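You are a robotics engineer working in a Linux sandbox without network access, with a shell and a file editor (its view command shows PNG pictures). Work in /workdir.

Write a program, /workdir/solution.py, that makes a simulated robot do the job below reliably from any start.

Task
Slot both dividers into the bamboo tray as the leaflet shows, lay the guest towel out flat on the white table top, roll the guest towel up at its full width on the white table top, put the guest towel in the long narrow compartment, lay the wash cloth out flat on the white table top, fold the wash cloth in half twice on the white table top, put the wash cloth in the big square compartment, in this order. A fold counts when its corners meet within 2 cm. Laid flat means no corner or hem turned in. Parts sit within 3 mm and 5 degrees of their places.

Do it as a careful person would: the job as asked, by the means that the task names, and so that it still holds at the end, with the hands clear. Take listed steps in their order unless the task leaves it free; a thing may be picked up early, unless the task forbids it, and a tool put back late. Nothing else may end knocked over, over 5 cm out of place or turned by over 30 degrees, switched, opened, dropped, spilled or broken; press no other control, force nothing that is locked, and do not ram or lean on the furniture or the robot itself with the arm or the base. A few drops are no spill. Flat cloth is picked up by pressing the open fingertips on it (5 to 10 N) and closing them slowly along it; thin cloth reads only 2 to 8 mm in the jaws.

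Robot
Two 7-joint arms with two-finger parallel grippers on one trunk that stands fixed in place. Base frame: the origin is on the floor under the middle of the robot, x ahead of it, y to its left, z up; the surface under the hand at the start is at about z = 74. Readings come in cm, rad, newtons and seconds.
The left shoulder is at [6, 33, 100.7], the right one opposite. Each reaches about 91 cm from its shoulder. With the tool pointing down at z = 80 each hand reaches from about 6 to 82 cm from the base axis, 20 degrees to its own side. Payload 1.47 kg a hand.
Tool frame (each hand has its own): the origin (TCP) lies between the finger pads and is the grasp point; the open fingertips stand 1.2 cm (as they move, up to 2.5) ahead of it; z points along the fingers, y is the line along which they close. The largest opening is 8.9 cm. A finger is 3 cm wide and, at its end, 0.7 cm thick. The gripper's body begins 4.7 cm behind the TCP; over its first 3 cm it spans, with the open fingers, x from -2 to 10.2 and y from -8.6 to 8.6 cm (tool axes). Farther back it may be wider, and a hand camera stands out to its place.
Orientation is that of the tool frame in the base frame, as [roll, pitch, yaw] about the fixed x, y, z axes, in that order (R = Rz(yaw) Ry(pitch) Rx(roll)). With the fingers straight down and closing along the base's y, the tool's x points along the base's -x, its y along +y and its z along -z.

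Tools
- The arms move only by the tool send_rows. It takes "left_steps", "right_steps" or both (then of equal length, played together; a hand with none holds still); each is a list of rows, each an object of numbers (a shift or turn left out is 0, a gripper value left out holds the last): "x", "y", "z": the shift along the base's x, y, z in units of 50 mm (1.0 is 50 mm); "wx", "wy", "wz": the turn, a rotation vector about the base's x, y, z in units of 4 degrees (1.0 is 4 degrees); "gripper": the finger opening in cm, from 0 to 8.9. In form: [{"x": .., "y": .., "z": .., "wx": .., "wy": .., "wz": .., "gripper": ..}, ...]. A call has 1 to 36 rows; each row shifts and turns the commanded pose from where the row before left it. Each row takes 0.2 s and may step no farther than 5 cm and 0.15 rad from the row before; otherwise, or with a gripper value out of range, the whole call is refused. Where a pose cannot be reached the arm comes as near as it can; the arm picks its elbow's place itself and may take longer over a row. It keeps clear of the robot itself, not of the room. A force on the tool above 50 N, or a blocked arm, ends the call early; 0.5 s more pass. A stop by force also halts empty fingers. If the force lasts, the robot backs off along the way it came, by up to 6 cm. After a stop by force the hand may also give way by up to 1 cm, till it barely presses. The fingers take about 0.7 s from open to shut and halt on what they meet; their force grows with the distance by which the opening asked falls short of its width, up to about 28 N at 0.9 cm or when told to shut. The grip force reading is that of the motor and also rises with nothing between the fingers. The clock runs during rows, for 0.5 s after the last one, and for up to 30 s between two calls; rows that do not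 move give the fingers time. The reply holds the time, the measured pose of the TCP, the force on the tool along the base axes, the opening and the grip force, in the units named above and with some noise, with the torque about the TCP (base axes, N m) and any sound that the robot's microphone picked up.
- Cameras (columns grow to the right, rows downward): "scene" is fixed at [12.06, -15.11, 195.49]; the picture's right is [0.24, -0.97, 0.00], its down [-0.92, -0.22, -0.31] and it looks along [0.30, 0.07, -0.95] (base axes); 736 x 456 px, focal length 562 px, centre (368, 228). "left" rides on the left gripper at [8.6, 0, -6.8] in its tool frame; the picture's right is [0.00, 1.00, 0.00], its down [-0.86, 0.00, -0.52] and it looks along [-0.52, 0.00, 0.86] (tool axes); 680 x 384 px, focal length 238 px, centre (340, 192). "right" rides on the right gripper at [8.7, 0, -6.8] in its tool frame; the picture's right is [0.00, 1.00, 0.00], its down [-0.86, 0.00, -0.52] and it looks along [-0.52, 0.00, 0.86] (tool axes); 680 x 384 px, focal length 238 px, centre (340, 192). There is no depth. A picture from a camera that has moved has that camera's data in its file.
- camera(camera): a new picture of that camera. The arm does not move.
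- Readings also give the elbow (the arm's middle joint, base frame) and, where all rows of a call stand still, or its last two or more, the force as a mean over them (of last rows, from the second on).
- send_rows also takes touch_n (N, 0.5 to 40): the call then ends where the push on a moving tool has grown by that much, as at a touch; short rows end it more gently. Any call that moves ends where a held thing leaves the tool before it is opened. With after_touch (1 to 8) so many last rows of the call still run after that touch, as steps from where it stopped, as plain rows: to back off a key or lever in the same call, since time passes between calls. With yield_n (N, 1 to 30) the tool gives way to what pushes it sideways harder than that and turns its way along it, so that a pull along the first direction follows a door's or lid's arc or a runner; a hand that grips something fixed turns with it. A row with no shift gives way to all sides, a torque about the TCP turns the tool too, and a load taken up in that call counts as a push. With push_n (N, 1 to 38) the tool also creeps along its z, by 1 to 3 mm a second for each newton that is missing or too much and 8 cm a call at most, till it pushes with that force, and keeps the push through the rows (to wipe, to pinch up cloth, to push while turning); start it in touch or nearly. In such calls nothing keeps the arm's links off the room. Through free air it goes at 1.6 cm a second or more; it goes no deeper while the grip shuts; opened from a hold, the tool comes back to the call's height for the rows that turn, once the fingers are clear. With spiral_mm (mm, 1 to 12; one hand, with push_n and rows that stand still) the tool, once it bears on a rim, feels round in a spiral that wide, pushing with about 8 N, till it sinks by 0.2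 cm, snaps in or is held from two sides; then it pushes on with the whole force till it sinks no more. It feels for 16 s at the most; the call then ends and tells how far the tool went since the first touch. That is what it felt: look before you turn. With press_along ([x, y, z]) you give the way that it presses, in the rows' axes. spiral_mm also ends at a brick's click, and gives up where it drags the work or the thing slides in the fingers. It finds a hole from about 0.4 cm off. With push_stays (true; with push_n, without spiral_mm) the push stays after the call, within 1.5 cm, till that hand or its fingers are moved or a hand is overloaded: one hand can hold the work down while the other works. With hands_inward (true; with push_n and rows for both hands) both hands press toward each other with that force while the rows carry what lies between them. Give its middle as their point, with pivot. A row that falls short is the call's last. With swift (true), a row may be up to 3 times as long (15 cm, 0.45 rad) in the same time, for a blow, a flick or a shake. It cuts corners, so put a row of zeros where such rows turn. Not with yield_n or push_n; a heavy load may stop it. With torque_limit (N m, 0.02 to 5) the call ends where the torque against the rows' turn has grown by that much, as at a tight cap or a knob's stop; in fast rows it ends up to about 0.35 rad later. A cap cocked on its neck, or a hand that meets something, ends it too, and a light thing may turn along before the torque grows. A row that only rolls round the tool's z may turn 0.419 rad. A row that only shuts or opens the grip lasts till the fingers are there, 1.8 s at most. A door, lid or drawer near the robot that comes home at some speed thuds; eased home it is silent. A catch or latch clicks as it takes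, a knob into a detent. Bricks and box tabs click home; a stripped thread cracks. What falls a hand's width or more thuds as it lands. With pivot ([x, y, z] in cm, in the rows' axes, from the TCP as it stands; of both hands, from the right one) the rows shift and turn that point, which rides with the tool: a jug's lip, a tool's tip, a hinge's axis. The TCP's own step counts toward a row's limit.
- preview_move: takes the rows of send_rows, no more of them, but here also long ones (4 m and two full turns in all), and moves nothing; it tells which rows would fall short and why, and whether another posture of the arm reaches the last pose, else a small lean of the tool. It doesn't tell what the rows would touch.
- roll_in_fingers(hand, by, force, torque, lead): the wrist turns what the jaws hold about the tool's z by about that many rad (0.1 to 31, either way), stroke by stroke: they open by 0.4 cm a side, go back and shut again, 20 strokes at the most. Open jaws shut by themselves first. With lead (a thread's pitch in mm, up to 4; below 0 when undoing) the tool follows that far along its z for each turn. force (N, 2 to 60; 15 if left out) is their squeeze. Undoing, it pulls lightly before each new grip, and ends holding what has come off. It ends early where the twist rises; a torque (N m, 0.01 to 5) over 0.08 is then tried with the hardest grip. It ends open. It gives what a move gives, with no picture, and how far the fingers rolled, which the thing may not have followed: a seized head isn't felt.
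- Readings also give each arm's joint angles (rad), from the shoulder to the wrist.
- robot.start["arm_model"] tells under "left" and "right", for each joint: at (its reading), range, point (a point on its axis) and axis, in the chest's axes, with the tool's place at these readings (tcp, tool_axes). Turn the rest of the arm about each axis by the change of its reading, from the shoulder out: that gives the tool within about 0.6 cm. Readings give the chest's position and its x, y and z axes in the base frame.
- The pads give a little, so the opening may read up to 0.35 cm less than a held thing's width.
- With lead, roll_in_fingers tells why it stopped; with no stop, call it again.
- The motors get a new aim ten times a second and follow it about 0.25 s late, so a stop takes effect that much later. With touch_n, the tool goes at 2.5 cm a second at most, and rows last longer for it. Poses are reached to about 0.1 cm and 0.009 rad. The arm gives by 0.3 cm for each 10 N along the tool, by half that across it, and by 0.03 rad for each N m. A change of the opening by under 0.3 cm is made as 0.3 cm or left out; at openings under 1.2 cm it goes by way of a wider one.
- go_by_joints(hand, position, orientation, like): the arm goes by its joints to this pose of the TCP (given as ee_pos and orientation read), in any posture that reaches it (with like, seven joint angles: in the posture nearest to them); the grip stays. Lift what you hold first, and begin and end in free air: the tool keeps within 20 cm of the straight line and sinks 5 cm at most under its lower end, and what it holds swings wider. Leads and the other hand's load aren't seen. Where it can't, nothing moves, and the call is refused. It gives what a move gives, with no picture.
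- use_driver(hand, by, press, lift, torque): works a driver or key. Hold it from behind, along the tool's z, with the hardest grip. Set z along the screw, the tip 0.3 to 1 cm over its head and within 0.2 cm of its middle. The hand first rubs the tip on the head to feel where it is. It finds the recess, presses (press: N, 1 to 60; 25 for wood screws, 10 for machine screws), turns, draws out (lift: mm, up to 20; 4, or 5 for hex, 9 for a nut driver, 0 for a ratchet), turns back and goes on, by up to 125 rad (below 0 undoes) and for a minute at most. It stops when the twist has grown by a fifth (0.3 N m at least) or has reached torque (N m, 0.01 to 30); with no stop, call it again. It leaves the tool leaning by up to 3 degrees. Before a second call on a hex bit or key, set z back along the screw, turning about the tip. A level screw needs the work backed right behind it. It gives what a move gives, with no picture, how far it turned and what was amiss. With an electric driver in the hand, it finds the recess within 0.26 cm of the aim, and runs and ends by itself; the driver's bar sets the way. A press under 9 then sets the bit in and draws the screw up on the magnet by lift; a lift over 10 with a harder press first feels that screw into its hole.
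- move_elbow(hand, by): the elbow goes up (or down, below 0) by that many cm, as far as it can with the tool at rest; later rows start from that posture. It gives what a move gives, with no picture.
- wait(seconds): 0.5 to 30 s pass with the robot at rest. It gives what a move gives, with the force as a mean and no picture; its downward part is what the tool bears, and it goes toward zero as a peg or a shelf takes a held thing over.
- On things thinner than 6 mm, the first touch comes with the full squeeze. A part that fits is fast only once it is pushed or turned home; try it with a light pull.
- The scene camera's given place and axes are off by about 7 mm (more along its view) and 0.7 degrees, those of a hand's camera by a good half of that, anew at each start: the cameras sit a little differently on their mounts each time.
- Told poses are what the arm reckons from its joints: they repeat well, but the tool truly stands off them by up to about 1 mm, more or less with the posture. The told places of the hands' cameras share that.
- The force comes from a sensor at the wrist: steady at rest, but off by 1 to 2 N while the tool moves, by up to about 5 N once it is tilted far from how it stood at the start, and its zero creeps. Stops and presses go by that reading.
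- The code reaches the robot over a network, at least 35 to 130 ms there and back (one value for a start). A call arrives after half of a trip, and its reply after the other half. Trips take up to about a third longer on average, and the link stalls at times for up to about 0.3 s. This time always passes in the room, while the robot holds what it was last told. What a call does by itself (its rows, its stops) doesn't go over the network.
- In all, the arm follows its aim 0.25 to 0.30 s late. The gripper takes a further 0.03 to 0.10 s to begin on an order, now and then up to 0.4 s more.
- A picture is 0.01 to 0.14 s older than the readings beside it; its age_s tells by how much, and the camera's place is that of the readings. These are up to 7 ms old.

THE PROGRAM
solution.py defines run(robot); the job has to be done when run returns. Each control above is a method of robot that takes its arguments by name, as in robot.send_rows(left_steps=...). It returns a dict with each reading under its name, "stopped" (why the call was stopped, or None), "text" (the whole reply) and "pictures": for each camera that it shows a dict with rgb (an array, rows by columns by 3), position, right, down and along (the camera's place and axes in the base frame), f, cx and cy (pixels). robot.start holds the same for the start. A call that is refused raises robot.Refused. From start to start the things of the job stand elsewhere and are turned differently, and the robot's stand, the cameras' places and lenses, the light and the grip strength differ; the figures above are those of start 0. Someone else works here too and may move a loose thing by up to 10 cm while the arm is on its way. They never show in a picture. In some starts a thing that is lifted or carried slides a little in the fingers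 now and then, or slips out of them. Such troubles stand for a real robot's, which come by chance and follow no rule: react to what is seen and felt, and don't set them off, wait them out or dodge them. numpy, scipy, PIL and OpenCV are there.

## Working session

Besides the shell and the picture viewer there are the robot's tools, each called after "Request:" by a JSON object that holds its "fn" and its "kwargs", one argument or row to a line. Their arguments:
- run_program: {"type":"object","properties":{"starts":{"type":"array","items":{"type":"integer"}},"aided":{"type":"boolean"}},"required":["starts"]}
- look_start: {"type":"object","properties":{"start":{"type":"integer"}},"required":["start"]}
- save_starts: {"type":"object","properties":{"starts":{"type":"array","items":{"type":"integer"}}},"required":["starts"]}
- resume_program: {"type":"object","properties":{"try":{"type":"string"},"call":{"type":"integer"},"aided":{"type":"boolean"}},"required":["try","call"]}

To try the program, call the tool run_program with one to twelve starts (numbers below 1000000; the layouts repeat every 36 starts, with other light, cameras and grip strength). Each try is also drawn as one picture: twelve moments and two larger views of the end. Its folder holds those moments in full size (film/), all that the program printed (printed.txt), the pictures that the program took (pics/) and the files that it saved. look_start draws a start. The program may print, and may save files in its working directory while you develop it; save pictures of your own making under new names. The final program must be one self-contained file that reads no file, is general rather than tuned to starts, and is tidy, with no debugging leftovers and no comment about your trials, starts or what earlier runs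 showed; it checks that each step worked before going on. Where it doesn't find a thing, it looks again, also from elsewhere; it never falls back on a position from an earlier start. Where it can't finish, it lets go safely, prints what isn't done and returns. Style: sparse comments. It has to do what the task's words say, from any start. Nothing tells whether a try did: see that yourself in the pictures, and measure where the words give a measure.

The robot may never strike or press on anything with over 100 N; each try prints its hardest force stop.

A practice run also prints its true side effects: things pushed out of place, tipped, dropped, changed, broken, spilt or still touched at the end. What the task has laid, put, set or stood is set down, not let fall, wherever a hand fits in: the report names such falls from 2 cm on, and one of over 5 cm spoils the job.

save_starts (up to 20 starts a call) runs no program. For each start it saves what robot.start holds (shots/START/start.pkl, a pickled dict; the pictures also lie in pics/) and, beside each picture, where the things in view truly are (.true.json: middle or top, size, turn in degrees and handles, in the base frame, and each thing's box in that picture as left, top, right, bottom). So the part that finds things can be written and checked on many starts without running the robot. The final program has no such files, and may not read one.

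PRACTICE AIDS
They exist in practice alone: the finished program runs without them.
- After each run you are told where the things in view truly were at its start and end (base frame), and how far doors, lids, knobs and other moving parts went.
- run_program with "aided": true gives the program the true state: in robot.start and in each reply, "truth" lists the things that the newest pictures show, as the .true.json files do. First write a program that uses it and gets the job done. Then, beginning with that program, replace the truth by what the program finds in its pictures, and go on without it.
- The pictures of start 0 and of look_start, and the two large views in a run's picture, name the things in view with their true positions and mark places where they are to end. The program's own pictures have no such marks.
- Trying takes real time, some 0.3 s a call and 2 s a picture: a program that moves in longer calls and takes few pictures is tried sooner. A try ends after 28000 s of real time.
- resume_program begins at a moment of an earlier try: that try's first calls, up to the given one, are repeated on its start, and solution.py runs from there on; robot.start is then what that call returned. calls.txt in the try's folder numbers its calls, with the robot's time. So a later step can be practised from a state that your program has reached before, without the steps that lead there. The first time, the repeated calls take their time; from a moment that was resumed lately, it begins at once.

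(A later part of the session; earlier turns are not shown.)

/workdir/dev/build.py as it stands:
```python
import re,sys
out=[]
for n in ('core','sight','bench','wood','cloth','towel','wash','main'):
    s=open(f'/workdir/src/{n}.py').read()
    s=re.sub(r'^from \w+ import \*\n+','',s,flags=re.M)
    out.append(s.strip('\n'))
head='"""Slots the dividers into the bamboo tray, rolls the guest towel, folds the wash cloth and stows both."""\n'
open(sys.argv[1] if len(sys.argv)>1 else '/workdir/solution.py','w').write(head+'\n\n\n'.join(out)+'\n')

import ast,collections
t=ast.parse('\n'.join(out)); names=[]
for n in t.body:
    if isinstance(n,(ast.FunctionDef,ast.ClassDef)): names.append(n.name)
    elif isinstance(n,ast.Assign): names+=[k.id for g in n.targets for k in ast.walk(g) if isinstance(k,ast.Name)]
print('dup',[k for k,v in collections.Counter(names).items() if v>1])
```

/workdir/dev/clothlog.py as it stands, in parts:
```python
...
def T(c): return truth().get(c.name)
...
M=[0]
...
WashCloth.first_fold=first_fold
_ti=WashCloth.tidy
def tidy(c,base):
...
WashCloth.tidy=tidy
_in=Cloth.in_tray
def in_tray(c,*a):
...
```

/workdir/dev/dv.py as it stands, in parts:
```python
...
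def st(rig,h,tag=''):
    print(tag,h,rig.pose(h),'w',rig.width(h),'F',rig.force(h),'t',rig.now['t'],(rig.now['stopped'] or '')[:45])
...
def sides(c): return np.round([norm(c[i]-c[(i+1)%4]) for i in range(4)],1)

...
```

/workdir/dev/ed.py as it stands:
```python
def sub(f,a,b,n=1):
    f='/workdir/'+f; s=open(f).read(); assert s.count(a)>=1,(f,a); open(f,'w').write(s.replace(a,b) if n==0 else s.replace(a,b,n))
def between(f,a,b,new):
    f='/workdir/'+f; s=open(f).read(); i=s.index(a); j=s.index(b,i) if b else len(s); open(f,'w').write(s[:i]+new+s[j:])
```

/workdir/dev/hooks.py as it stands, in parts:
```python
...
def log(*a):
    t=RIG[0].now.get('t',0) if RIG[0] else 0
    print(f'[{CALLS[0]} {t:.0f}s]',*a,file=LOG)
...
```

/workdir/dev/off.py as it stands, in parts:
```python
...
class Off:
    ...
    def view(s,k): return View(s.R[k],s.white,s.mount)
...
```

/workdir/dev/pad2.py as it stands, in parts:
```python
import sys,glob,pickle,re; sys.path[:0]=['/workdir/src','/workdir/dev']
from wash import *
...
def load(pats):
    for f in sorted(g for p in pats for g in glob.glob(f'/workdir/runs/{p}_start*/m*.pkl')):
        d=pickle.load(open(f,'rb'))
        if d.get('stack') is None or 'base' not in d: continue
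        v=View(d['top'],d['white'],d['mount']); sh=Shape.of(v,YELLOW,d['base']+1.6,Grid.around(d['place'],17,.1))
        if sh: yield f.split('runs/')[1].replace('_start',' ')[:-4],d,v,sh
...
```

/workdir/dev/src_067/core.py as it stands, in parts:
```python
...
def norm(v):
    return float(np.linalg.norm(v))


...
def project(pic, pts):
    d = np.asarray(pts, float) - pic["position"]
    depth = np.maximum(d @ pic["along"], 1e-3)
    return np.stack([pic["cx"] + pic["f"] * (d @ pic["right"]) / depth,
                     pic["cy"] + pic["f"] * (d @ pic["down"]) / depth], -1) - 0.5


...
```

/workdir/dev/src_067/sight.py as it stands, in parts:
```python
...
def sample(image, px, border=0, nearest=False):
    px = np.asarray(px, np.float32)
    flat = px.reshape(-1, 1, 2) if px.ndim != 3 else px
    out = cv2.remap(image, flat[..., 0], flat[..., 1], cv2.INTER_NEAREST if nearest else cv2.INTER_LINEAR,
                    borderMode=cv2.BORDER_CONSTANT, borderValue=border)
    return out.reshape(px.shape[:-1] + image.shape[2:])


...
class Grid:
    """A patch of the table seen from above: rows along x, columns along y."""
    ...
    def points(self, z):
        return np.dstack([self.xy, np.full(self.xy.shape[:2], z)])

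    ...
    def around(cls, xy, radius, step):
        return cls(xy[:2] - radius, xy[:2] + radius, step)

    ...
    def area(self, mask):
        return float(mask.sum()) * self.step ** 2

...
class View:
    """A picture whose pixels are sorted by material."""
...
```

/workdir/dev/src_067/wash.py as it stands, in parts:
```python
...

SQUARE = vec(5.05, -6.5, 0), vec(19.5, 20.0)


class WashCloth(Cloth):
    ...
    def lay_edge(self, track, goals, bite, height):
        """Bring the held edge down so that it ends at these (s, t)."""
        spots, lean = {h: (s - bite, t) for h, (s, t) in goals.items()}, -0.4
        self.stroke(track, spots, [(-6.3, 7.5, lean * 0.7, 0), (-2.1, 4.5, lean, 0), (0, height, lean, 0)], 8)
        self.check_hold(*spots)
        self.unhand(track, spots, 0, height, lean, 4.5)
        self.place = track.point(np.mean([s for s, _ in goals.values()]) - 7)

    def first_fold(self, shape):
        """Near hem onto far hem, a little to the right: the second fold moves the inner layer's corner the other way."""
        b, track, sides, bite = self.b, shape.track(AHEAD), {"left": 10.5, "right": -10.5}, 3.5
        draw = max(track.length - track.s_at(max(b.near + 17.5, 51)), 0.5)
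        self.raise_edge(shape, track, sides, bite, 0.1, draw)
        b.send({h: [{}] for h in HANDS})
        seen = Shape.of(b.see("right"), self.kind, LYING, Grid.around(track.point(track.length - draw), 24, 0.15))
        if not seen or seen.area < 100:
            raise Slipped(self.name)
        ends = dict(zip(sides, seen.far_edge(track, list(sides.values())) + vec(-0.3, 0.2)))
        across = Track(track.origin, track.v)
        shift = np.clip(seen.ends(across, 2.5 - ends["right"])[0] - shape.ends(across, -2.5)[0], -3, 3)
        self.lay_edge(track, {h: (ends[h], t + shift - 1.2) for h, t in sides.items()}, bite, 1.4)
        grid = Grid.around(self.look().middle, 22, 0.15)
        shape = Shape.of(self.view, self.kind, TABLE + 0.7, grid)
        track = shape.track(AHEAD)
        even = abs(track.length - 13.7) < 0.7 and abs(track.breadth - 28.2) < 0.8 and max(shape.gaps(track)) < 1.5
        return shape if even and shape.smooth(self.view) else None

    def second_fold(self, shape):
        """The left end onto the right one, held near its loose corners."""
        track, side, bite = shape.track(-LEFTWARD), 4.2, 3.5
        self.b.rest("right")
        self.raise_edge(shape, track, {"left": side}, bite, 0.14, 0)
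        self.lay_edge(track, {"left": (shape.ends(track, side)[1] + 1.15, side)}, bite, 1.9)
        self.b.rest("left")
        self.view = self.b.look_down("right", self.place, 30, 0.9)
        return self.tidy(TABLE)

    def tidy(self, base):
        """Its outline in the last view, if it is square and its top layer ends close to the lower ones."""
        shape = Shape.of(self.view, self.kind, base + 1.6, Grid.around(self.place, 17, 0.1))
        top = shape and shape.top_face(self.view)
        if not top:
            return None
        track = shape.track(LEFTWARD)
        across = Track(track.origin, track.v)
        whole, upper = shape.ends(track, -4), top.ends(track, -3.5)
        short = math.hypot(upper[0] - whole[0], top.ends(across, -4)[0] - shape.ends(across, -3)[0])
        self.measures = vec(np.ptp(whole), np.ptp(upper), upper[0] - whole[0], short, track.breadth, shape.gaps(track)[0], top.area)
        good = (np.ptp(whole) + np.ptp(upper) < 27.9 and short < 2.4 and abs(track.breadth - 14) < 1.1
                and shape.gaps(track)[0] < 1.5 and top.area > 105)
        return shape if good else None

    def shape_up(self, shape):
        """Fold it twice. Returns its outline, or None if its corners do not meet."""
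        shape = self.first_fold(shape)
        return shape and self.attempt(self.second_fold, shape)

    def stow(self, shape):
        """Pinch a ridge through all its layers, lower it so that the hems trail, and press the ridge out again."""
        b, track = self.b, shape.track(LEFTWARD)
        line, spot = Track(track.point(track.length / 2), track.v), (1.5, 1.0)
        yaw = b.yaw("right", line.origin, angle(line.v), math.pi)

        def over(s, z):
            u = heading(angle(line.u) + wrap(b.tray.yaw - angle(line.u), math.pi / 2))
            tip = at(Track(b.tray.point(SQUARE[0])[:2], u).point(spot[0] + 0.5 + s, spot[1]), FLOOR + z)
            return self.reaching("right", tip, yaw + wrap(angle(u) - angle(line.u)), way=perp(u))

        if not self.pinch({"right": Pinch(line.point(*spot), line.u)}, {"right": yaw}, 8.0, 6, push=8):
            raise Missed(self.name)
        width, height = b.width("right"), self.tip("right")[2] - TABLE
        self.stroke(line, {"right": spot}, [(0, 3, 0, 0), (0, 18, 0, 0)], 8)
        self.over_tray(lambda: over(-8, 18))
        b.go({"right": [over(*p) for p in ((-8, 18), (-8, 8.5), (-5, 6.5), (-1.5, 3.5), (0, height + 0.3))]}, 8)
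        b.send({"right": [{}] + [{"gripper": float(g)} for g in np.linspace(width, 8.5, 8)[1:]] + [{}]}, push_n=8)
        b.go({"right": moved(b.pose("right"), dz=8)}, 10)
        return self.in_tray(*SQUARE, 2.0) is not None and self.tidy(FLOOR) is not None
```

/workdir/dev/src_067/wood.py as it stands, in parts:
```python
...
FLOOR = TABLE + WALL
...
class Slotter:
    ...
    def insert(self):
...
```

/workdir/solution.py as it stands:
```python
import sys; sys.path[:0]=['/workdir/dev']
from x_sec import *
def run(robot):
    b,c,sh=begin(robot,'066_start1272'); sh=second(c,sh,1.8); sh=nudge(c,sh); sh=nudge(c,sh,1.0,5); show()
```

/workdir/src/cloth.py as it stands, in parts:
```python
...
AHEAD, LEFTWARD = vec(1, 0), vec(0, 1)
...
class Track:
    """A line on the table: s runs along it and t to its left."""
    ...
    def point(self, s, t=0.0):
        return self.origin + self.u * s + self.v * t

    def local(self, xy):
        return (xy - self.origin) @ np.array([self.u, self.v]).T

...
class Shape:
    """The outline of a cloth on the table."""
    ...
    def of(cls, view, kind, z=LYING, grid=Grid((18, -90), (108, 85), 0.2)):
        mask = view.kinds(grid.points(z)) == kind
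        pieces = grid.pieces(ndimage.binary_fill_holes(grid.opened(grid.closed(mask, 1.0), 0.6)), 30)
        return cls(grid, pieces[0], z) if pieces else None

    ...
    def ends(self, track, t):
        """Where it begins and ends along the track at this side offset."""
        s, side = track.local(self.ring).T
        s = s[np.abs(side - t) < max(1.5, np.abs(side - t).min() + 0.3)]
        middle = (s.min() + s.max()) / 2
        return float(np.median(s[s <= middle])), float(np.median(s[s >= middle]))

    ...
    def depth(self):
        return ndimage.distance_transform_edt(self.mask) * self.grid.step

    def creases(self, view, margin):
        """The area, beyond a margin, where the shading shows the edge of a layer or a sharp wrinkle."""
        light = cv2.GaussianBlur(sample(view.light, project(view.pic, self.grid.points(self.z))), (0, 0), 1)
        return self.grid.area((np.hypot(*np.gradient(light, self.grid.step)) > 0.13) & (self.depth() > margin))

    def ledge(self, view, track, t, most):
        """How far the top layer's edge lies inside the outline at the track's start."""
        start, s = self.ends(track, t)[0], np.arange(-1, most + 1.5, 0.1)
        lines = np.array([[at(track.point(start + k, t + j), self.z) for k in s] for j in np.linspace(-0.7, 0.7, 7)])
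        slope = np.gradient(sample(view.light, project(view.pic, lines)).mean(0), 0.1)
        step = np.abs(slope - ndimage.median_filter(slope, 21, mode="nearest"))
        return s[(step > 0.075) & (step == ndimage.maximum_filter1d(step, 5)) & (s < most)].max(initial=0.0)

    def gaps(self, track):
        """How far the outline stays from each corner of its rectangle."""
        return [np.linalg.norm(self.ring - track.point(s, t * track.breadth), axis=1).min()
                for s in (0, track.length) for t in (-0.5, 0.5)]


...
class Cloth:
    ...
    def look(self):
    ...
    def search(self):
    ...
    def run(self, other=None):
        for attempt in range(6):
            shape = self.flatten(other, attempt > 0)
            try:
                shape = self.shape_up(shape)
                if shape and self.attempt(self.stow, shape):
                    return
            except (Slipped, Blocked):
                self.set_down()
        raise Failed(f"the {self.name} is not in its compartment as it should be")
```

```bash
cd /workdir; cat > /tmp/e.py <<'E'
import sys; sys.path.insert(0,'/workdir/dev')
from ed import *
sub('src/cloth.py','''        return self.grid.area((np.hypot(*np.gradient(light, self.grid.step)) > 0.13) & (self.depth() > margin))
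''','''        slopes = [g - ndimage.median_filter(g, int(2 / self.grid.step) + 1) for g in np.gradient(light, self.grid.step)]
        return self.grid.area((np.hypot(*slopes) > 0.11) & (self.depth() > margin))
''')
between('src/wash.py','        self.lay_edge(track, {h: (ends[h], t + shift - 1.2)','    def second_fold','''        self.lay_edge(track, {h: (ends[h], t + shift - SKEW[h]) for h, t in sides.items()}, bite, 1.4)
        grid = Grid.around(self.look().middle, 22, 0.15)
        shape = Shape.of(self.view, self.kind, TABLE + 0.7, grid)
        return shape if self.halved(shape) else None

    def halved(self, shape):
        """Whether the two layers lie smooth with their corners together."""
        track = shape.track(AHEAD)
        inward = Track(track.point(track.length - 2.5, track.breadth / 2), -track.v)
        return (abs(track.length - 13.7) < 0.7 and abs(track.breadth - 28.2) < 0.8 and max(shape.gaps(track)) < 1.25
                and shape.ledge(self.view, inward, 0, 4) < 1.25 and shape.creases(self.view, 2) < 3)

''')
between('src/wash.py','    def tidy(self, base):','    def shape_up','''    def quartered(self, base, slack, rumpled):
        """Its outline in the last view, if it is square and its four loose corners lie together."""
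        shape = Shape.of(self.view, self.kind, base + 1.6, Grid.around(self.place, 17, 0.1))
        if not shape:
            return None
        track = shape.track(LEFTWARD)
        across = Track(track.point(0, -track.breadth / 2), track.v)
        short = math.hypot(shape.ledge(self.view, track, 2.8 - track.breadth / 2, 4), shape.ledge(self.view, across, -4, 3))
        good = (short < 1.85 and shape.gaps(track)[0] < slack and 176 < shape.area < 207 and track.length < 15
                and abs(track.breadth - 13.8) < 0.95 and shape.creases(self.view, 2.8) < rumpled)
        return shape if good else None

''')
sub('src/wash.py','return self.tidy(TABLE)','return self.quartered(TABLE, 1.25, 5)')
sub('src/wash.py','self.tidy(FLOOR)','self.quartered(FLOOR, 1.05, 12)')
sub('src/wash.py','shape.ends(track, side)[1] + 1.15','shape.ends(track, side)[1] + 1.05')
sub('src/wash.py','''vec(19.5, 20.0)
''','''vec(19.5, 20.0)
SKEW = {"left": 1.1, "right": 0.85}
''')
sub('src/cloth.py','for attempt in range(6):','for attempt in range(9):')
between('dev/clothlog.py','_ti=WashCloth.tidy','_in=Cloth.in_tray','''_ti=WashCloth.quartered
def quartered(c,base,*a):
    r=_ti(c,base,*a); e=''; M[0]+=1; st=None; ms=None
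    s=Shape.of(c.view,c.kind,base+1.6,Grid.around(c.place,17,.1))
    if s:
        tr=s.track(LEFTWARD); ac=Track(tr.point(0,-tr.breadth/2),tr.v)
        ms=vec(s.ledge(c.view,tr,2.8-tr.breadth/2,4),s.ledge(c.view,ac,-4,3),s.gaps(tr)[0],tr.length,tr.breadth,s.area,s.creases(c.view,2.8)).round(1)
    if T(c) and c.order and s:
        nl,nr,fl,fr=np.array(T(c)['own_corners'])[c.order]; st=np.array([fr,nr,nl,fl]); loc=s.track(LEFTWARD).local(st[:,:2]); loc-=loc.min(0)
        e='max %.1f s%s t%s'%(distance.pdist(loc).max(),loc[:,0].round(1),loc[:,1].round(1))
    log('TIDY' if base==TABLE else 'TRAY',r is not None,ms,e)
    pickle.dump(dict(top=c.view.raw,white=c.b.white['right'],mount=c.b.mount['right'],stack=st,base=base,place=c.place),open(f'm{M[0]:02d}.pkl','wb'))
    g=Grid.around(c.place,13,.1); im=sample(c.view.pic['rgb'],project(c.view.pic,g.points(base+1.6)))[::-1,::-1].copy()
    cv2.putText(im,f'{M[0]} {r is not None} {e[:8]}',(3,16),0,.6,(0,0,255),2); Image.fromarray(im).save(f'm{M[0]:02d}.png')
    return r
WashCloth.quartered=quartered
''')
E
python3 /tmp/e.py; cd dev; cat > chk6.py <<'E'
from pad2 import *
import collections
c=WashCloth.__new__(WashCloth); c.kind=YELLOW
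out=collections.defaultdict(list)
for n,d,v,sh in load(['065','066','067']):
    m=distance.pdist(d['stack'][:,:2]).max(); c.view,c.place=v,d['place']; tray=d['base']>74.1
    if tray and not n.startswith('067'): continue
    r=c.quartered(d['base'],*((1.05,12) if tray else (1.25,5)))
    out[tray,r is not None].append(round(float(m),1))
for k in sorted(out): print(k,sorted(out[k]))
out=collections.defaultdict(list)
for d in sorted(glob.glob('/workdir/runs/06[5-7]_start*')):
    for l in open(d+'/log.txt'):
        m=re.search(r'look (\d+) w',l)
        if m: n=int(m[1])
        m=re.match(r'\[(\d+) .*FOLD1 (\S+) (\S+ \S+) (.*)',l)
        if m and m[4].strip():
            z=pickle.load(open(d+f'/v{n:02d}.pkl','rb'))
            v=View(z['pic'],z['white']['right'],np.zeros(6)); s0=Shape.of(v,YELLOW); sh=Shape.of(v,YELLOW,TABLE+.7,Grid.around(s0.middle,22,.15))
            e=np.array([float(x) for x in re.findall(r'-?\d+\.\d*',m[4])]).reshape(2,2); c.view=v
            out[bool(c.halved(sh))].append((round(float(np.linalg.norm(e,axis=1).max()),1),round(sh.creases(v,2))))
for k in out: print(k,sorted(out[k]))
E
time python3 chk6.py
```

```text
(False, False) [1.6, 1.7, 1.9, 2.0, 2.0, 2.2, 2.3, 2.3, 2.4, 2.6]
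(False, True) [0.9, 1.1, 1.2, 1.3, 1.3, 1.3, 1.4, 1.4, 1.4, 1.4, 1.5, 1.5, 1.5, 1.5, 1.5, 1.5, 1.5, 1.6, 1.6, 1.7, 1.8, 1.9, 1.9, 1.9, 2.0, 2.0, 2.0, 2.0]
(True, False) [2.4, 2.5, 2.7]
(True, True) [1.3, 1.5, 1.5, 1.6, 1.7, 1.7, 1.7, 1.8, 1.9, 1.9, 1.9, 2.2]
False [(1.7, 1), (2.0, 0), (2.0, 1), (2.2, 0), (2.3, 0), (2.3, 0), (2.3, 3), (2.6, 0), (2.7, 0)]
True [(0.7, 0), (0.7, 0), (0.8, 0), (0.8, 0), (0.9, 0), (1.0, 0), (1.1, 0), (1.2, 0), (1.2, 0), (1.3, 0), (1.3, 0), (1.4, 0), (1.4, 0), (1.4, 0), (1.4, 0), (1.4, 0), (1.5, 0), (1.5, 0), (1.5, 0), (1.5, 0), (1.6, 0), (1.7, 0), (1.7, 0), (1.7, 0), (1.7, 0), (1.7, 0), (1.7, 0), (1.9, 0), (2.0, 0), (2.0, 0), (2.3, 0), (2.3, 0)]
real	1m6.382s
user	1m5.753s
sys	0m0.850s
```

```bash
cd /workdir; python3 dev/build.py; python3 -m pyflakes solution.py 2>&1 | head; wc solution.py
```

```text
dup []
python3.13: No module named pyflakes
 1991 11408 93082 solution.py
```

Request:
{"fn": "run_program", "kwargs": {
  "starts": [1332,1333,1334,1335,1336,1337,1338,1339,1340,1341,1342,1343]
}}

```text
start 1332: the program ran to its end; ended at 1706 s after 698 calls; force stops 0; side effects: none; picture: runs/075_start1332/film.png
truly, at the start (base frame, cm): bamboo tray middle [51.0, -46.8, 76.2], turned 173.0 degrees; long divider middle [62.0, -7.1, 76.9], turned -108.0 degrees; short divider middle [57.7, -5.6, 76.9], turned -108.0 degrees; guest towel middle [42.9, 31.3, 76.1], its own corners [[31.7, 27.8, 74.5], [45.3, 20.8, 76.9], [54.7, 21.0, 74.8], [34.2, 34.5, 78.6]], 29% lying open; white table top top [64.0, -5.0, 74.0], turned -90.0 degrees; long narrow compartment top [61.0, -47.9, 74.6], turned 173.0 degrees; wash cloth middle [69.7, 21.9, 76.0], its own corners [[74.3, 9.0, 74.3], [72.3, 23.0, 74.3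], [72.8, 32.5, 74.3], [59.4, 19.0, 74.8]], 32% lying open; big square compartment top [46.8, -39.7, 74.6], turned 173.0 degrees; divider rack middle [59.8, -7.1, 74.9], turned -108.0 degrees
truly, at the end (base frame, cm): bamboo tray middle [51.2, -46.8, 76.2], turned 173.0 degrees; long divider middle [55.8, -47.4, 77.1], turned -97.0 degrees; short divider middle [45.9, -50.1, 77.1], turned 173.0 degrees; guest towel middle [61.4, -48.0, 77.1], its own corners [[57.7, -39.8, 74.9], [55.8, -56.2, 74.9], [60.4, -60.6, 75.7], [62.6, -37.0, 75.4]], 19% lying open; white table top top [64.0, -5.0, 74.0], turned -90.0 degrees; wash cloth middle [47.5, -40.1, 76.1], its own corners [[53.0, -47.5, 75.8], [53.5, -45.9, 76.8], [53.2, -46.5, 74.9], [53.4, -46.9, 75.5]], 25% lying open; big square compartment top [46.9, -39.8, 74.6], turned 173.0 degrees

start 1333: the program ran to its end; ended at 1076 s after 448 calls; force stops 0; side effects: none; picture: runs/075_start1333/film.png
truly, at the start (base frame, cm): bamboo tray middle [58.3, -48.8, 76.2], turned -2.0 degrees; long divider middle [71.5, -9.7, 76.9], turned -68.0 degrees; short divider middle [67.3, -11.4, 76.9], turned -68.0 degrees; guest towel middle [52.1, 16.8, 76.2], its own corners [[41.8, 11.4, 74.4], [54.3, 6.8, 77.1], [65.0, 8.3, 74.9], [43.2, 19.4, 78.3]], 28% lying open; white table top top [74.0, -15.0, 74.0], turned -90.0 degrees; long narrow compartment top [48.3, -48.4, 74.6], turned -2.0 degrees; wash cloth middle [84.6, 14.7, 75.9], its own corners [[87.4, 1.5, 74.3], [87.5, 15.4, 74.2], [90.4, 24.0, 74.3], [73.0, 12.7, 74.8]], 33% lying open; big square compartment top [63.2, -55.4, 74.6], turned -2.0 degrees; divider rack middle [69.9, -11.1, 74.9], turned -68.0 degrees
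truly, at the end (base frame, cm): bamboo tray middle [58.2, -48.8, 76.2], turned -2.0 degrees; long divider middle [53.6, -48.6, 77.1], turned 88.0 degrees; short divider middle [63.5, -45.2, 77.1], turned 178.0 degrees; guest towel middle [48.3, -48.3, 76.9], its own corners [[45.9, -60.0, 75.2], [50.6, -37.0, 75.4], [51.3, -38.7, 74.9], [51.4, -61.3, 74.9]], 18% lying open; white table top top [74.0, -15.0, 74.0], turned -90.0 degrees; long narrow compartment top [48.2, -48.5, 74.6], turned -2.0 degrees; wash cloth middle [63.4, -55.5, 75.9], its own corners [[68.0, -61.6, 76.8], [69.5, -63.0, 75.9], [69.2, -62.8, 75.3], [69.7, -61.7, 75.0]], 25% lying open; big square compartment top [63.1, -55.5, 74.6], turned -2.0 degrees

start 1334: the program ran to its end; ended at 3078 s after 1175 calls; force stops 0; side effects: none; picture: runs/075_start1334/film.png
truly, at the start (base frame, cm): bamboo tray middle [51.9, -58.6, 76.2], turned -5.0 degrees; long divider middle [60.6, -15.0, 76.9], turned -101.0 degrees; short divider middle [56.1, -14.1, 76.9], turned -101.0 degrees; guest towel middle [41.2, 18.2, 76.2], its own corners [[29.7, 14.0, 74.4], [41.5, 8.5, 77.5], [54.5, 8.5, 74.4], [33.2, 21.2, 78.9]], 28% lying open; white table top top [64.0, -15.0, 74.0], turned -90.0 degrees; long narrow compartment top [41.8, -57.8, 74.6], turned -5.0 degrees; wash cloth middle [73.5, 16.7, 76.0], its own corners [[84.4, 8.9, 74.3], [74.9, 19.2, 74.2], [70.6, 27.7, 74.3], [66.9, 7.1, 74.8]], 34% lying open; big square compartment top [56.4, -65.5, 74.6], turned -5.0 degrees; divider rack middle [58.4, -15.3, 74.9], turned -101.0 degrees
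truly, at the end (base frame, cm): bamboo tray middle [52.1, -58.8, 76.2], turned -5.0 degrees; long divider middle [47.5, -58.5, 77.1], turned 85.0 degrees; short divider middle [57.4, -55.5, 77.1], turned 176.0 degrees; guest towel middle [41.6, -58.6, 76.9], its own corners [[44.3, -71.0, 74.9], [44.2, -51.4, 74.9], [43.9, -47.2, 74.9], [38.8, -70.1, 77.3]], 19% lying open; white table top top [64.0, -15.0, 74.0], turned -90.0 degrees; wash cloth middle [57.4, -66.2, 76.0], its own corners [[62.6, -73.4, 74.9], [62.9, -72.3, 77.1], [62.4, -73.6, 76.0], [62.5, -73.5, 75.5]], 25% lying open; big square compartment top [56.6, -65.7, 74.6], turned -5.0 degrees

start 1335: the program ran to its end; ended at 921 s after 404 calls; force stops 0; side effects: none; picture: runs/075_start1335/film.png
truly, at the start (base frame, cm): bamboo tray middle [53.1, -46.8, 76.2], turned 176.0 degrees; long divider middle [77.8, -7.2, 76.9], turned -72.0 degrees; short divider middle [73.5, -8.6, 76.9], turned -72.0 degrees; guest towel middle [47.3, 29.7, 76.2], its own corners [[36.3, 25.3, 74.4], [46.4, 20.2, 76.1], [60.4, 20.1, 74.4], [39.2, 32.9, 78.7]], 28% lying open; white table top top [69.0, -5.0, 74.0], turned -90.0 degrees; long narrow compartment top [63.1, -47.5, 74.6], turned 176.0 degrees; wash cloth middle [80.4, 25.1, 75.9], its own corners [[88.5, 14.1, 74.3], [82.2, 26.8, 74.3], [80.7, 36.1, 74.3], [70.0, 19.3, 74.9]], 34% lying open; big square compartment top [48.5, -40.0, 74.6], turned 176.0 degrees
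truly, at the end (base frame, cm): bamboo tray middle [53.1, -46.7, 76.2], turned 176.0 degrees; long divider middle [57.7, -47.0, 77.1], turned -94.0 degrees; short divider middle [47.9, -50.2, 77.1], turned 176.0 degrees; guest towel middle [63.4, -47.6, 76.6], its own corners [[61.3, -34.2, 77.1], [58.8, -59.7, 77.4], [61.2, -60.9, 75.8], [62.5, -34.7, 76.1]], 20% lying open; white table top top [69.0, -5.0, 74.0], turned -90.0 degrees; wash cloth middle [49.6, -40.1, 76.1], its own corners [[54.4, -46.1, 76.6], [54.1, -47.7, 76.0], [53.8, -47.6, 75.4], [55.7, -46.7, 75.4]], 25% lying open; big square compartment top [48.5, -39.9, 74.6], turned 176.0 degrees

start 1336: the program ran to its end; ended at 1483 s after 615 calls; force stops 1, the hardest at 50 N; side effects: none; picture: runs/075_start1336/film.png
truly, at the start (base frame, cm): bamboo tray middle [54.8, -59.0, 76.2], turned -75.0 degrees; long divider middle [67.0, -10.5, 76.9], turned -80.0 degrees; short divider middle [62.4, -11.3, 76.9], turned -80.0 degrees; guest towel middle [48.7, 22.0, 76.2], its own corners [[37.5, 18.1, 74.5], [51.7, 12.2, 76.8], [61.2, 11.9, 74.4], [40.8, 24.8, 78.7]], 28% lying open; white table top top [69.0, -15.0, 74.0], turned -90.0 degrees; long narrow compartment top [52.2, -49.3, 74.6], turned -75.0 degrees; wash cloth middle [76.2, 11.2, 76.0], its own corners [[81.3, -0.6, 74.3], [78.8, 12.7, 74.2], [79.7, 21.6, 74.3], [65.2, 7.1, 74.8]], 32% lying open; big square compartment top [49.9, -65.6, 74.6], turned -75.0 degrees; divider rack middle [65.0, -11.6, 74.9], turned -80.0 degrees
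truly, at the end (base frame, cm): bamboo tray middle [55.1, -59.0, 76.2], turned -75.0 degrees; long divider middle [53.9, -54.5, 77.1], turned 15.0 degrees; short divider middle [60.0, -62.8, 77.1], turned 105.0 degrees; guest towel middle [52.9, -49.2, 76.6], its own corners [[65.6, -45.6, 75.3], [40.5, -51.3, 75.8], [39.6, -48.9, 76.5], [62.7, -41.9, 74.9]], 20% lying open; white table top top [69.0, -15.0, 74.0], turned -90.0 degrees; long narrow compartment top [52.5, -49.3, 74.6], turned -75.0 degrees; wash cloth middle [50.7, -65.8, 76.0], its own corners [[58.0, -69.8, 76.7], [58.3, -71.1, 76.0], [57.6, -71.1, 75.4], [58.1, -70.0, 75.0]], 25% lying open; big square compartment top [50.1, -65.5, 74.6], turned -75.0 degrees

start 1337: the program ran to its end; ended at 584 s after 292 calls; force stops 0; side effects: none; picture: runs/075_start1337/film.png
truly, at the start (base frame, cm): bamboo tray middle [44.3, -43.4, 76.2], turned 87.0 degrees; long divider middle [60.7, -8.3, 76.9], turned -98.0 degrees; short divider middle [56.2, -7.7, 76.9], turned -98.0 degrees; guest towel middle [36.6, 28.4, 76.2], its own corners [[25.5, 24.4, 74.4], [39.5, 18.8, 77.1], [49.3, 18.1, 74.4], [27.7, 30.9, 78.6]], 29% lying open; long narrow compartment top [43.9, -53.4, 74.6], turned 87.0 degrees; wash cloth middle [65.3, 15.6, 76.1], its own corners [[75.6, 7.0, 74.3], [67.3, 18.0, 74.2], [64.4, 26.2, 74.3], [56.7, 7.7, 74.7]], 33% lying open; big square compartment top [51.0, -38.6, 74.6], turned 87.0 degrees; divider rack middle [58.6, -8.8, 74.9], turned -98.0 degrees
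truly, at the end (base frame, cm): bamboo tray middle [44.4, -43.4, 76.2], turned 87.0 degrees; long divider middle [44.1, -48.1, 77.1], turned 177.0 degrees; short divider middle [40.8, -38.3, 77.1], turned -93.0 degrees; guest towel middle [54.4, -10.3, 76.2], its own corners [[67.0, -9.7, 76.4], [44.7, -8.7, 74.6], [42.8, -4.9, 74.3], [66.2, -4.3, 74.3]], 22% lying open; white table top top [59.0, -10.0, 74.0], turned -90.0 degrees; long narrow compartment top [43.9, -53.5, 74.6], turned 87.0 degrees; wash cloth middle [73.7, 49.4, 75.7], its own corners [[85.8, 55.1, 74.3], [72.6, 52.8, 74.3], [64.4, 54.2, 74.5], [77.7, 37.8, 74.7]], 35% lying open; big square compartment top [51.1, -38.7, 74.6], turned 87.0 degrees
Stopped: the tray was lost from sight. Not done: laying out, rolling and stowing the guest towel; laying out, folding and stowing the wash cloth

start 1338: the program ran to its end; ended at 1803 s after 726 calls; force stops 1, the hardest at 53 N; side effects: none; picture: runs/075_start1338/film.png
truly, at the start (base frame, cm): bamboo tray middle [54.4, -48.4, 76.2], turned -177.0 degrees; long divider middle [69.9, -9.3, 76.9], turned -68.0 degrees; short divider middle [65.7, -11.0, 76.9], turned -68.0 degrees; guest towel middle [48.0, 25.9, 76.1], its own corners [[36.7, 22.2, 74.5], [51.0, 15.9, 76.8], [60.6, 15.5, 74.4], [40.0, 29.5, 78.9]], 29% lying open; white table top top [69.0, -10.0, 74.0], turned -90.0 degrees; long narrow compartment top [64.5, -47.9, 74.6], turned -177.0 degrees; wash cloth middle [76.4, 23.8, 76.1], its own corners [[85.7, 14.3, 74.3], [77.8, 25.9, 74.3], [75.2, 34.1, 74.7], [69.6, 17.1, 74.8]], 29% lying open; big square compartment top [49.0, -42.2, 74.6], turned -177.0 degrees; divider rack middle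 [68.3, -10.8, 74.9], turned -68.0 degrees
truly, at the end (base frame, cm): bamboo tray middle [54.6, -48.3, 76.2], turned -177.0 degrees; long divider middle [59.2, -48.2, 77.1], turned -87.0 degrees; short divider middle [49.8, -52.4, 77.1], turned -177.0 degrees; guest towel middle [64.7, -48.2, 77.1], its own corners [[61.4, -60.8, 77.3], [65.9, -35.8, 76.7], [62.9, -36.8, 78.4], [65.3, -55.9, 74.8]], 19% lying open; white table top top [69.0, -10.0, 74.0], turned -90.0 degrees; long narrow compartment top [64.7, -47.8, 74.6], turned -177.0 degrees; wash cloth middle [50.2, -42.1, 75.9], its own corners [[56.8, -48.8, 75.9], [56.7, -46.6, 76.7], [56.8, -48.2, 74.9], [56.5, -48.7, 75.3]], 26% lying open; big square compartment top [49.2, -42.1, 74.6], turned -177.0 degrees

start 1339: the program ran to its end; ended at 1775 s after 709 calls; force stops 0; side effects: none; picture: runs/075_start1339/film.png
truly, at the start (base frame, cm): bamboo tray middle [53.9, -57.3, 76.2], turned 7.0 degrees; long divider middle [76.7, -18.9, 76.9], turned -79.0 degrees; short divider middle [72.2, -19.8, 76.9], turned -79.0 degrees; guest towel middle [47.7, 20.3, 76.2], its own corners [[37.2, 15.5, 74.5], [48.0, 10.8, 76.4], [61.0, 11.5, 74.5], [39.0, 22.7, 78.4]], 27% lying open; white table top top [69.0, -15.0, 74.0], turned -90.0 degrees; long narrow compartment top [43.9, -58.6, 74.6], turned 7.0 degrees; wash cloth middle [74.8, 13.0, 76.0], its own corners [[84.2, 3.5, 74.3], [76.3, 14.9, 74.3], [73.2, 24.1, 74.3], [67.2, 5.9, 74.8]], 31% lying open; big square compartment top [59.7, -63.1, 74.6], turned 7.0 degrees
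truly, at the end (base frame, cm): bamboo tray middle [54.0, -57.4, 76.2], turned 7.0 degrees; long divider middle [49.4, -58.0, 77.1], turned 97.0 degrees; short divider middle [58.4, -52.9, 77.1], turned -173.0 degrees; guest towel middle [44.0, -58.2, 76.6], its own corners [[44.2, -44.8, 75.7], [46.9, -70.8, 75.8], [50.0, -70.7, 74.9], [46.4, -44.7, 76.2]], 20% lying open; white table top top [69.0, -15.0, 74.0], turned -90.0 degrees; long narrow compartment top [44.0, -58.7, 74.6], turned 7.0 degrees; wash cloth middle [60.3, -63.3, 76.2], its own corners [[65.0, -70.4, 76.0], [66.1, -69.4, 77.0], [66.3, -69.7, 74.9], [66.1, -69.9, 76.0]], 24% lying open; big square compartment top [59.8, -63.2, 74.6], turned 7.0 degrees

start 1340: the program ran to its end; ended at 763 s after 337 calls; force stops 0; side effects: none; picture: runs/075_start1340/film.png
truly, at the start (base frame, cm): bamboo tray middle [48.1, -42.7, 76.2], turned 4.0 degrees; long divider middle [59.6, -4.1, 76.9], turned -115.0 degrees; short divider middle [55.5, -2.2, 76.9], turned -115.0 degrees; guest towel middle [43.3, 34.0, 76.2], its own corners [[32.6, 29.6, 74.4], [43.9, 24.2, 77.2], [56.5, 24.6, 74.5], [33.8, 36.2, 78.4]], 29% lying open; white table top top [64.0, -5.0, 74.0], turned -90.0 degrees; long narrow compartment top [38.1, -43.4, 74.6], turned 4.0 degrees; wash cloth middle [71.0, 23.5, 76.0], its own corners [[76.8, 11.8, 74.3], [73.5, 25.0, 74.3], [74.0, 34.0, 74.7], [60.3, 17.8, 74.8]], 33% lying open; big square compartment top [53.6, -48.8, 74.6], turned 4.0 degrees; divider rack middle [57.4, -3.9, 74.9], turned -115.0 degrees
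truly, at the end (base frame, cm): bamboo tray middle [48.3, -42.7, 76.2], turned 4.0 degrees; long divider middle [43.7, -43.1, 77.1], turned 94.0 degrees; short divider middle [53.2, -38.7, 77.1], turned -176.0 degrees; guest towel middle [38.5, -43.0, 76.7], its own corners [[35.7, -55.2, 77.7], [39.8, -30.8, 76.0], [41.8, -30.1, 75.8], [41.2, -55.8, 77.5]], 20% lying open; white table top top [64.0, -5.0, 74.0], turned -90.0 degrees; long narrow compartment top [38.3, -43.4, 74.6], turned 4.0 degrees; wash cloth middle [54.5, -49.0, 76.2], its own corners [[60.0, -54.5, 76.9], [61.1, -55.5, 76.0], [60.8, -55.5, 75.4], [60.6, -54.9, 74.9]], 24% lying open; big square compartment top [53.8, -48.8, 74.6], turned 4.0 degrees

start 1341: the program ran to its end; ended at 1455 s after 607 calls; force stops 0; side effects: none; picture: runs/075_start1341/film.png
truly, at the start (base frame, cm): bamboo tray middle [58.7, -56.5, 76.2], turned -92.0 degrees; long divider middle [73.7, -20.2, 76.9], turned -103.0 degrees; short divider middle [69.2, -19.2, 76.9], turned -103.0 degrees; guest towel middle [51.4, 25.8, 76.2], its own corners [[40.2, 21.6, 74.5], [55.9, 18.2, 76.0], [64.3, 16.1, 74.5], [43.3, 29.0, 78.9]], 28% lying open; white table top top [74.0, -10.0, 74.0], turned -90.0 degrees; long narrow compartment top [59.0, -46.5, 74.6], turned -92.0 degrees; wash cloth middle [78.6, 20.5, 76.1], its own corners [[87.7, 11.1, 74.3], [80.4, 22.7, 74.3], [78.5, 30.2, 74.9], [71.7, 14.7, 74.8]], 28% lying open; big square compartment top [52.0, -61.4, 74.6], turned -92.0 degrees
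truly, at the end (base frame, cm): bamboo tray middle [58.8, -56.4, 76.2], turned -92.0 degrees; long divider middle [59.0, -51.8, 77.1], turned -2.0 degrees; short divider middle [62.4, -61.5, 77.1], turned 88.0 degrees; guest towel middle [58.5, -46.4, 76.7], its own corners [[71.0, -48.5, 76.7], [45.9, -45.9, 76.8], [46.2, -41.5, 74.9], [71.1, -42.2, 74.9]], 20% lying open; white table top top [74.0, -10.0, 74.0], turned -90.0 degrees; long narrow compartment top [59.1, -46.3, 74.6], turned -92.0 degrees; wash cloth middle [52.4, -61.3, 75.9], its own corners [[58.1, -66.9, 76.9], [59.4, -67.8, 76.0], [58.9, -67.7, 75.4], [59.6, -66.1, 74.9]], 26% lying open; big square compartment top [52.2, -61.2, 74.6], turned -92.0 degrees

start 1342: the program ran to its end; ended at 1411 s after 562 calls; force stops 0; side effects: none; picture: runs/075_start1342/film.png
truly, at the start (base frame, cm): bamboo tray middle [53.6, -49.6, 76.2], turned -93.0 degrees; long divider middle [66.8, -11.7, 76.9], turned -85.0 degrees; short divider middle [62.2, -12.1, 76.9], turned -85.0 degrees; guest towel middle [42.9, 33.5, 76.1], its own corners [[31.4, 30.6, 74.5], [44.6, 26.2, 75.4], [53.5, 22.3, 74.8], [37.1, 38.6, 75.9]], 28% lying open; white table top top [64.0, -5.0, 74.0], turned -90.0 degrees; long narrow compartment top [54.1, -39.6, 74.6], turned -93.0 degrees; wash cloth middle [72.5, 20.6, 76.2], its own corners [[79.4, 9.0, 74.3], [74.7, 22.7, 74.2], [73.3, 30.8, 74.9], [65.2, 15.7, 74.7]], 29% lying open; big square compartment top [46.8, -54.3, 74.6], turned -93.0 degrees; divider rack middle [64.8, -12.7, 74.9], turned -85.0 degrees
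truly, at the end (base frame, cm): bamboo tray middle [53.9, -49.7, 76.2], turned -93.0 degrees; long divider middle [54.1, -45.1, 77.1], turned -3.0 degrees; short divider middle [57.4, -54.9, 77.1], turned 87.0 degrees; guest towel middle [54.4, -40.1, 76.8], its own corners [[41.9, -37.9, 76.2], [66.8, -43.0, 77.5], [66.4, -35.8, 74.9], [44.8, -36.2, 74.9]], 20% lying open; white table top top [64.0, -5.0, 74.0], turned -90.0 degrees; long narrow compartment top [54.4, -39.7, 74.6], turned -93.0 degrees; wash cloth middle [47.4, -54.6, 75.8], its own corners [[52.4, -60.9, 76.8], [53.3, -62.0, 75.9], [53.1, -62.1, 75.3], [53.7, -60.9, 74.9]], 26% lying open; big square compartment top [47.1, -54.4, 74.6], turned -93.0 degrees

start 1343: the program ran to its end; ended at 1714 s after 672 calls; force stops 0; side effects: none; picture: runs/075_start1343/film.png
truly, at the start (base frame, cm): bamboo tray middle [61.2, -52.5, 76.2], turned 94.0 degrees; long divider middle [70.1, -10.4, 76.9], turned -79.0 degrees; short divider middle [65.6, -11.3, 76.9], turned -79.0 degrees; guest towel middle [51.5, 28.1, 76.1], its own corners [[41.0, 23.6, 74.5], [53.7, 18.3, 77.5], [64.3, 19.2, 74.8], [43.7, 32.6, 76.6]], 28% lying open; white table top top [74.0, -5.0, 74.0], turned -90.0 degrees; long narrow compartment top [61.9, -62.6, 74.6], turned 94.0 degrees; wash cloth middle [82.6, 22.9, 76.0], its own corners [[89.6, 11.5, 74.3], [85.2, 24.9, 74.2], [84.2, 33.2, 74.7], [72.6, 18.7, 74.8]], 30% lying open; big square compartment top [67.4, -47.1, 74.6], turned 94.0 degrees; divider rack middle [68.2, -11.6, 74.9], turned -79.0 degrees
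truly, at the end (base frame, cm): bamboo tray middle [61.4, -52.7, 76.2], turned 94.0 degrees; long divider middle [61.7, -57.3, 77.1], turned -176.0 degrees; short divider middle [57.2, -47.9, 77.1], turned 94.0 degrees; guest towel middle [62.2, -62.9, 76.7], its own corners [[53.9, -61.7, 74.9], [70.5, -61.2, 74.8], [74.6, -60.5, 75.3], [51.0, -61.3, 75.4]], 20% lying open; white table top top [74.0, -5.0, 74.0], turned -90.0 degrees; long narrow compartment top [62.0, -62.8, 74.6], turned 94.0 degrees; wash cloth middle [68.0, -47.3, 76.0], its own corners [[74.9, -52.5, 74.9], [75.2, -51.9, 77.1], [74.9, -53.6, 76.2], [75.2, -53.0, 75.5]], 25% lying open; big square compartment top [67.5, -47.3, 74.6], turned 94.0 degrees
```

```bash
cd /workdir/runs; ls 075_start1337 075_start1337/film; ls 075_start1337/pics | wc -l; tail -30 075_start1337/calls.txt | cut -c1-200
```

```text
075_start1337:
calls.txt
film
film.png
pics
printed.txt
solution.py

075_start1337/film:
00_0s.png
01_24s.png
02_57s.png
03_82s.png
04_106s.png
05_132s.png
06_179s.png
07_226s.png
08_290s.png
09_365s.png
10_489s.png
11_584s.png
100
263 530.2 s camera
264 532.0 s send_rows
265 532.8 s send_rows
266 532.9 s camera
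267 534.8 s send_rows
268 535.6 s send_rows
269 535.6 s camera
270 538.5 s send_rows
271 539.3 s send_rows
272 539.5 s camera
273 543.8 s send_rows
274 544.6 s send_rows
275 544.7 s camera
276 546.9 s send_rows
277 547.7 s send_rows
278 547.8 s camera
279 549.6 s send_rows
280 550.5 s send_rows
281 550.5 s camera
282 552.5 s send_rows
283 553.4 s send_rows
284 553.5 s camera
285 554.4 s send_rows
286 558.3 s go_by_joints
287 560.3 s send_rows
288 561.1 s send_rows
289 561.2 s camera
290 576.6 s send_rows
291 579.6 s send_rows
292 583.5 s send_rows
```

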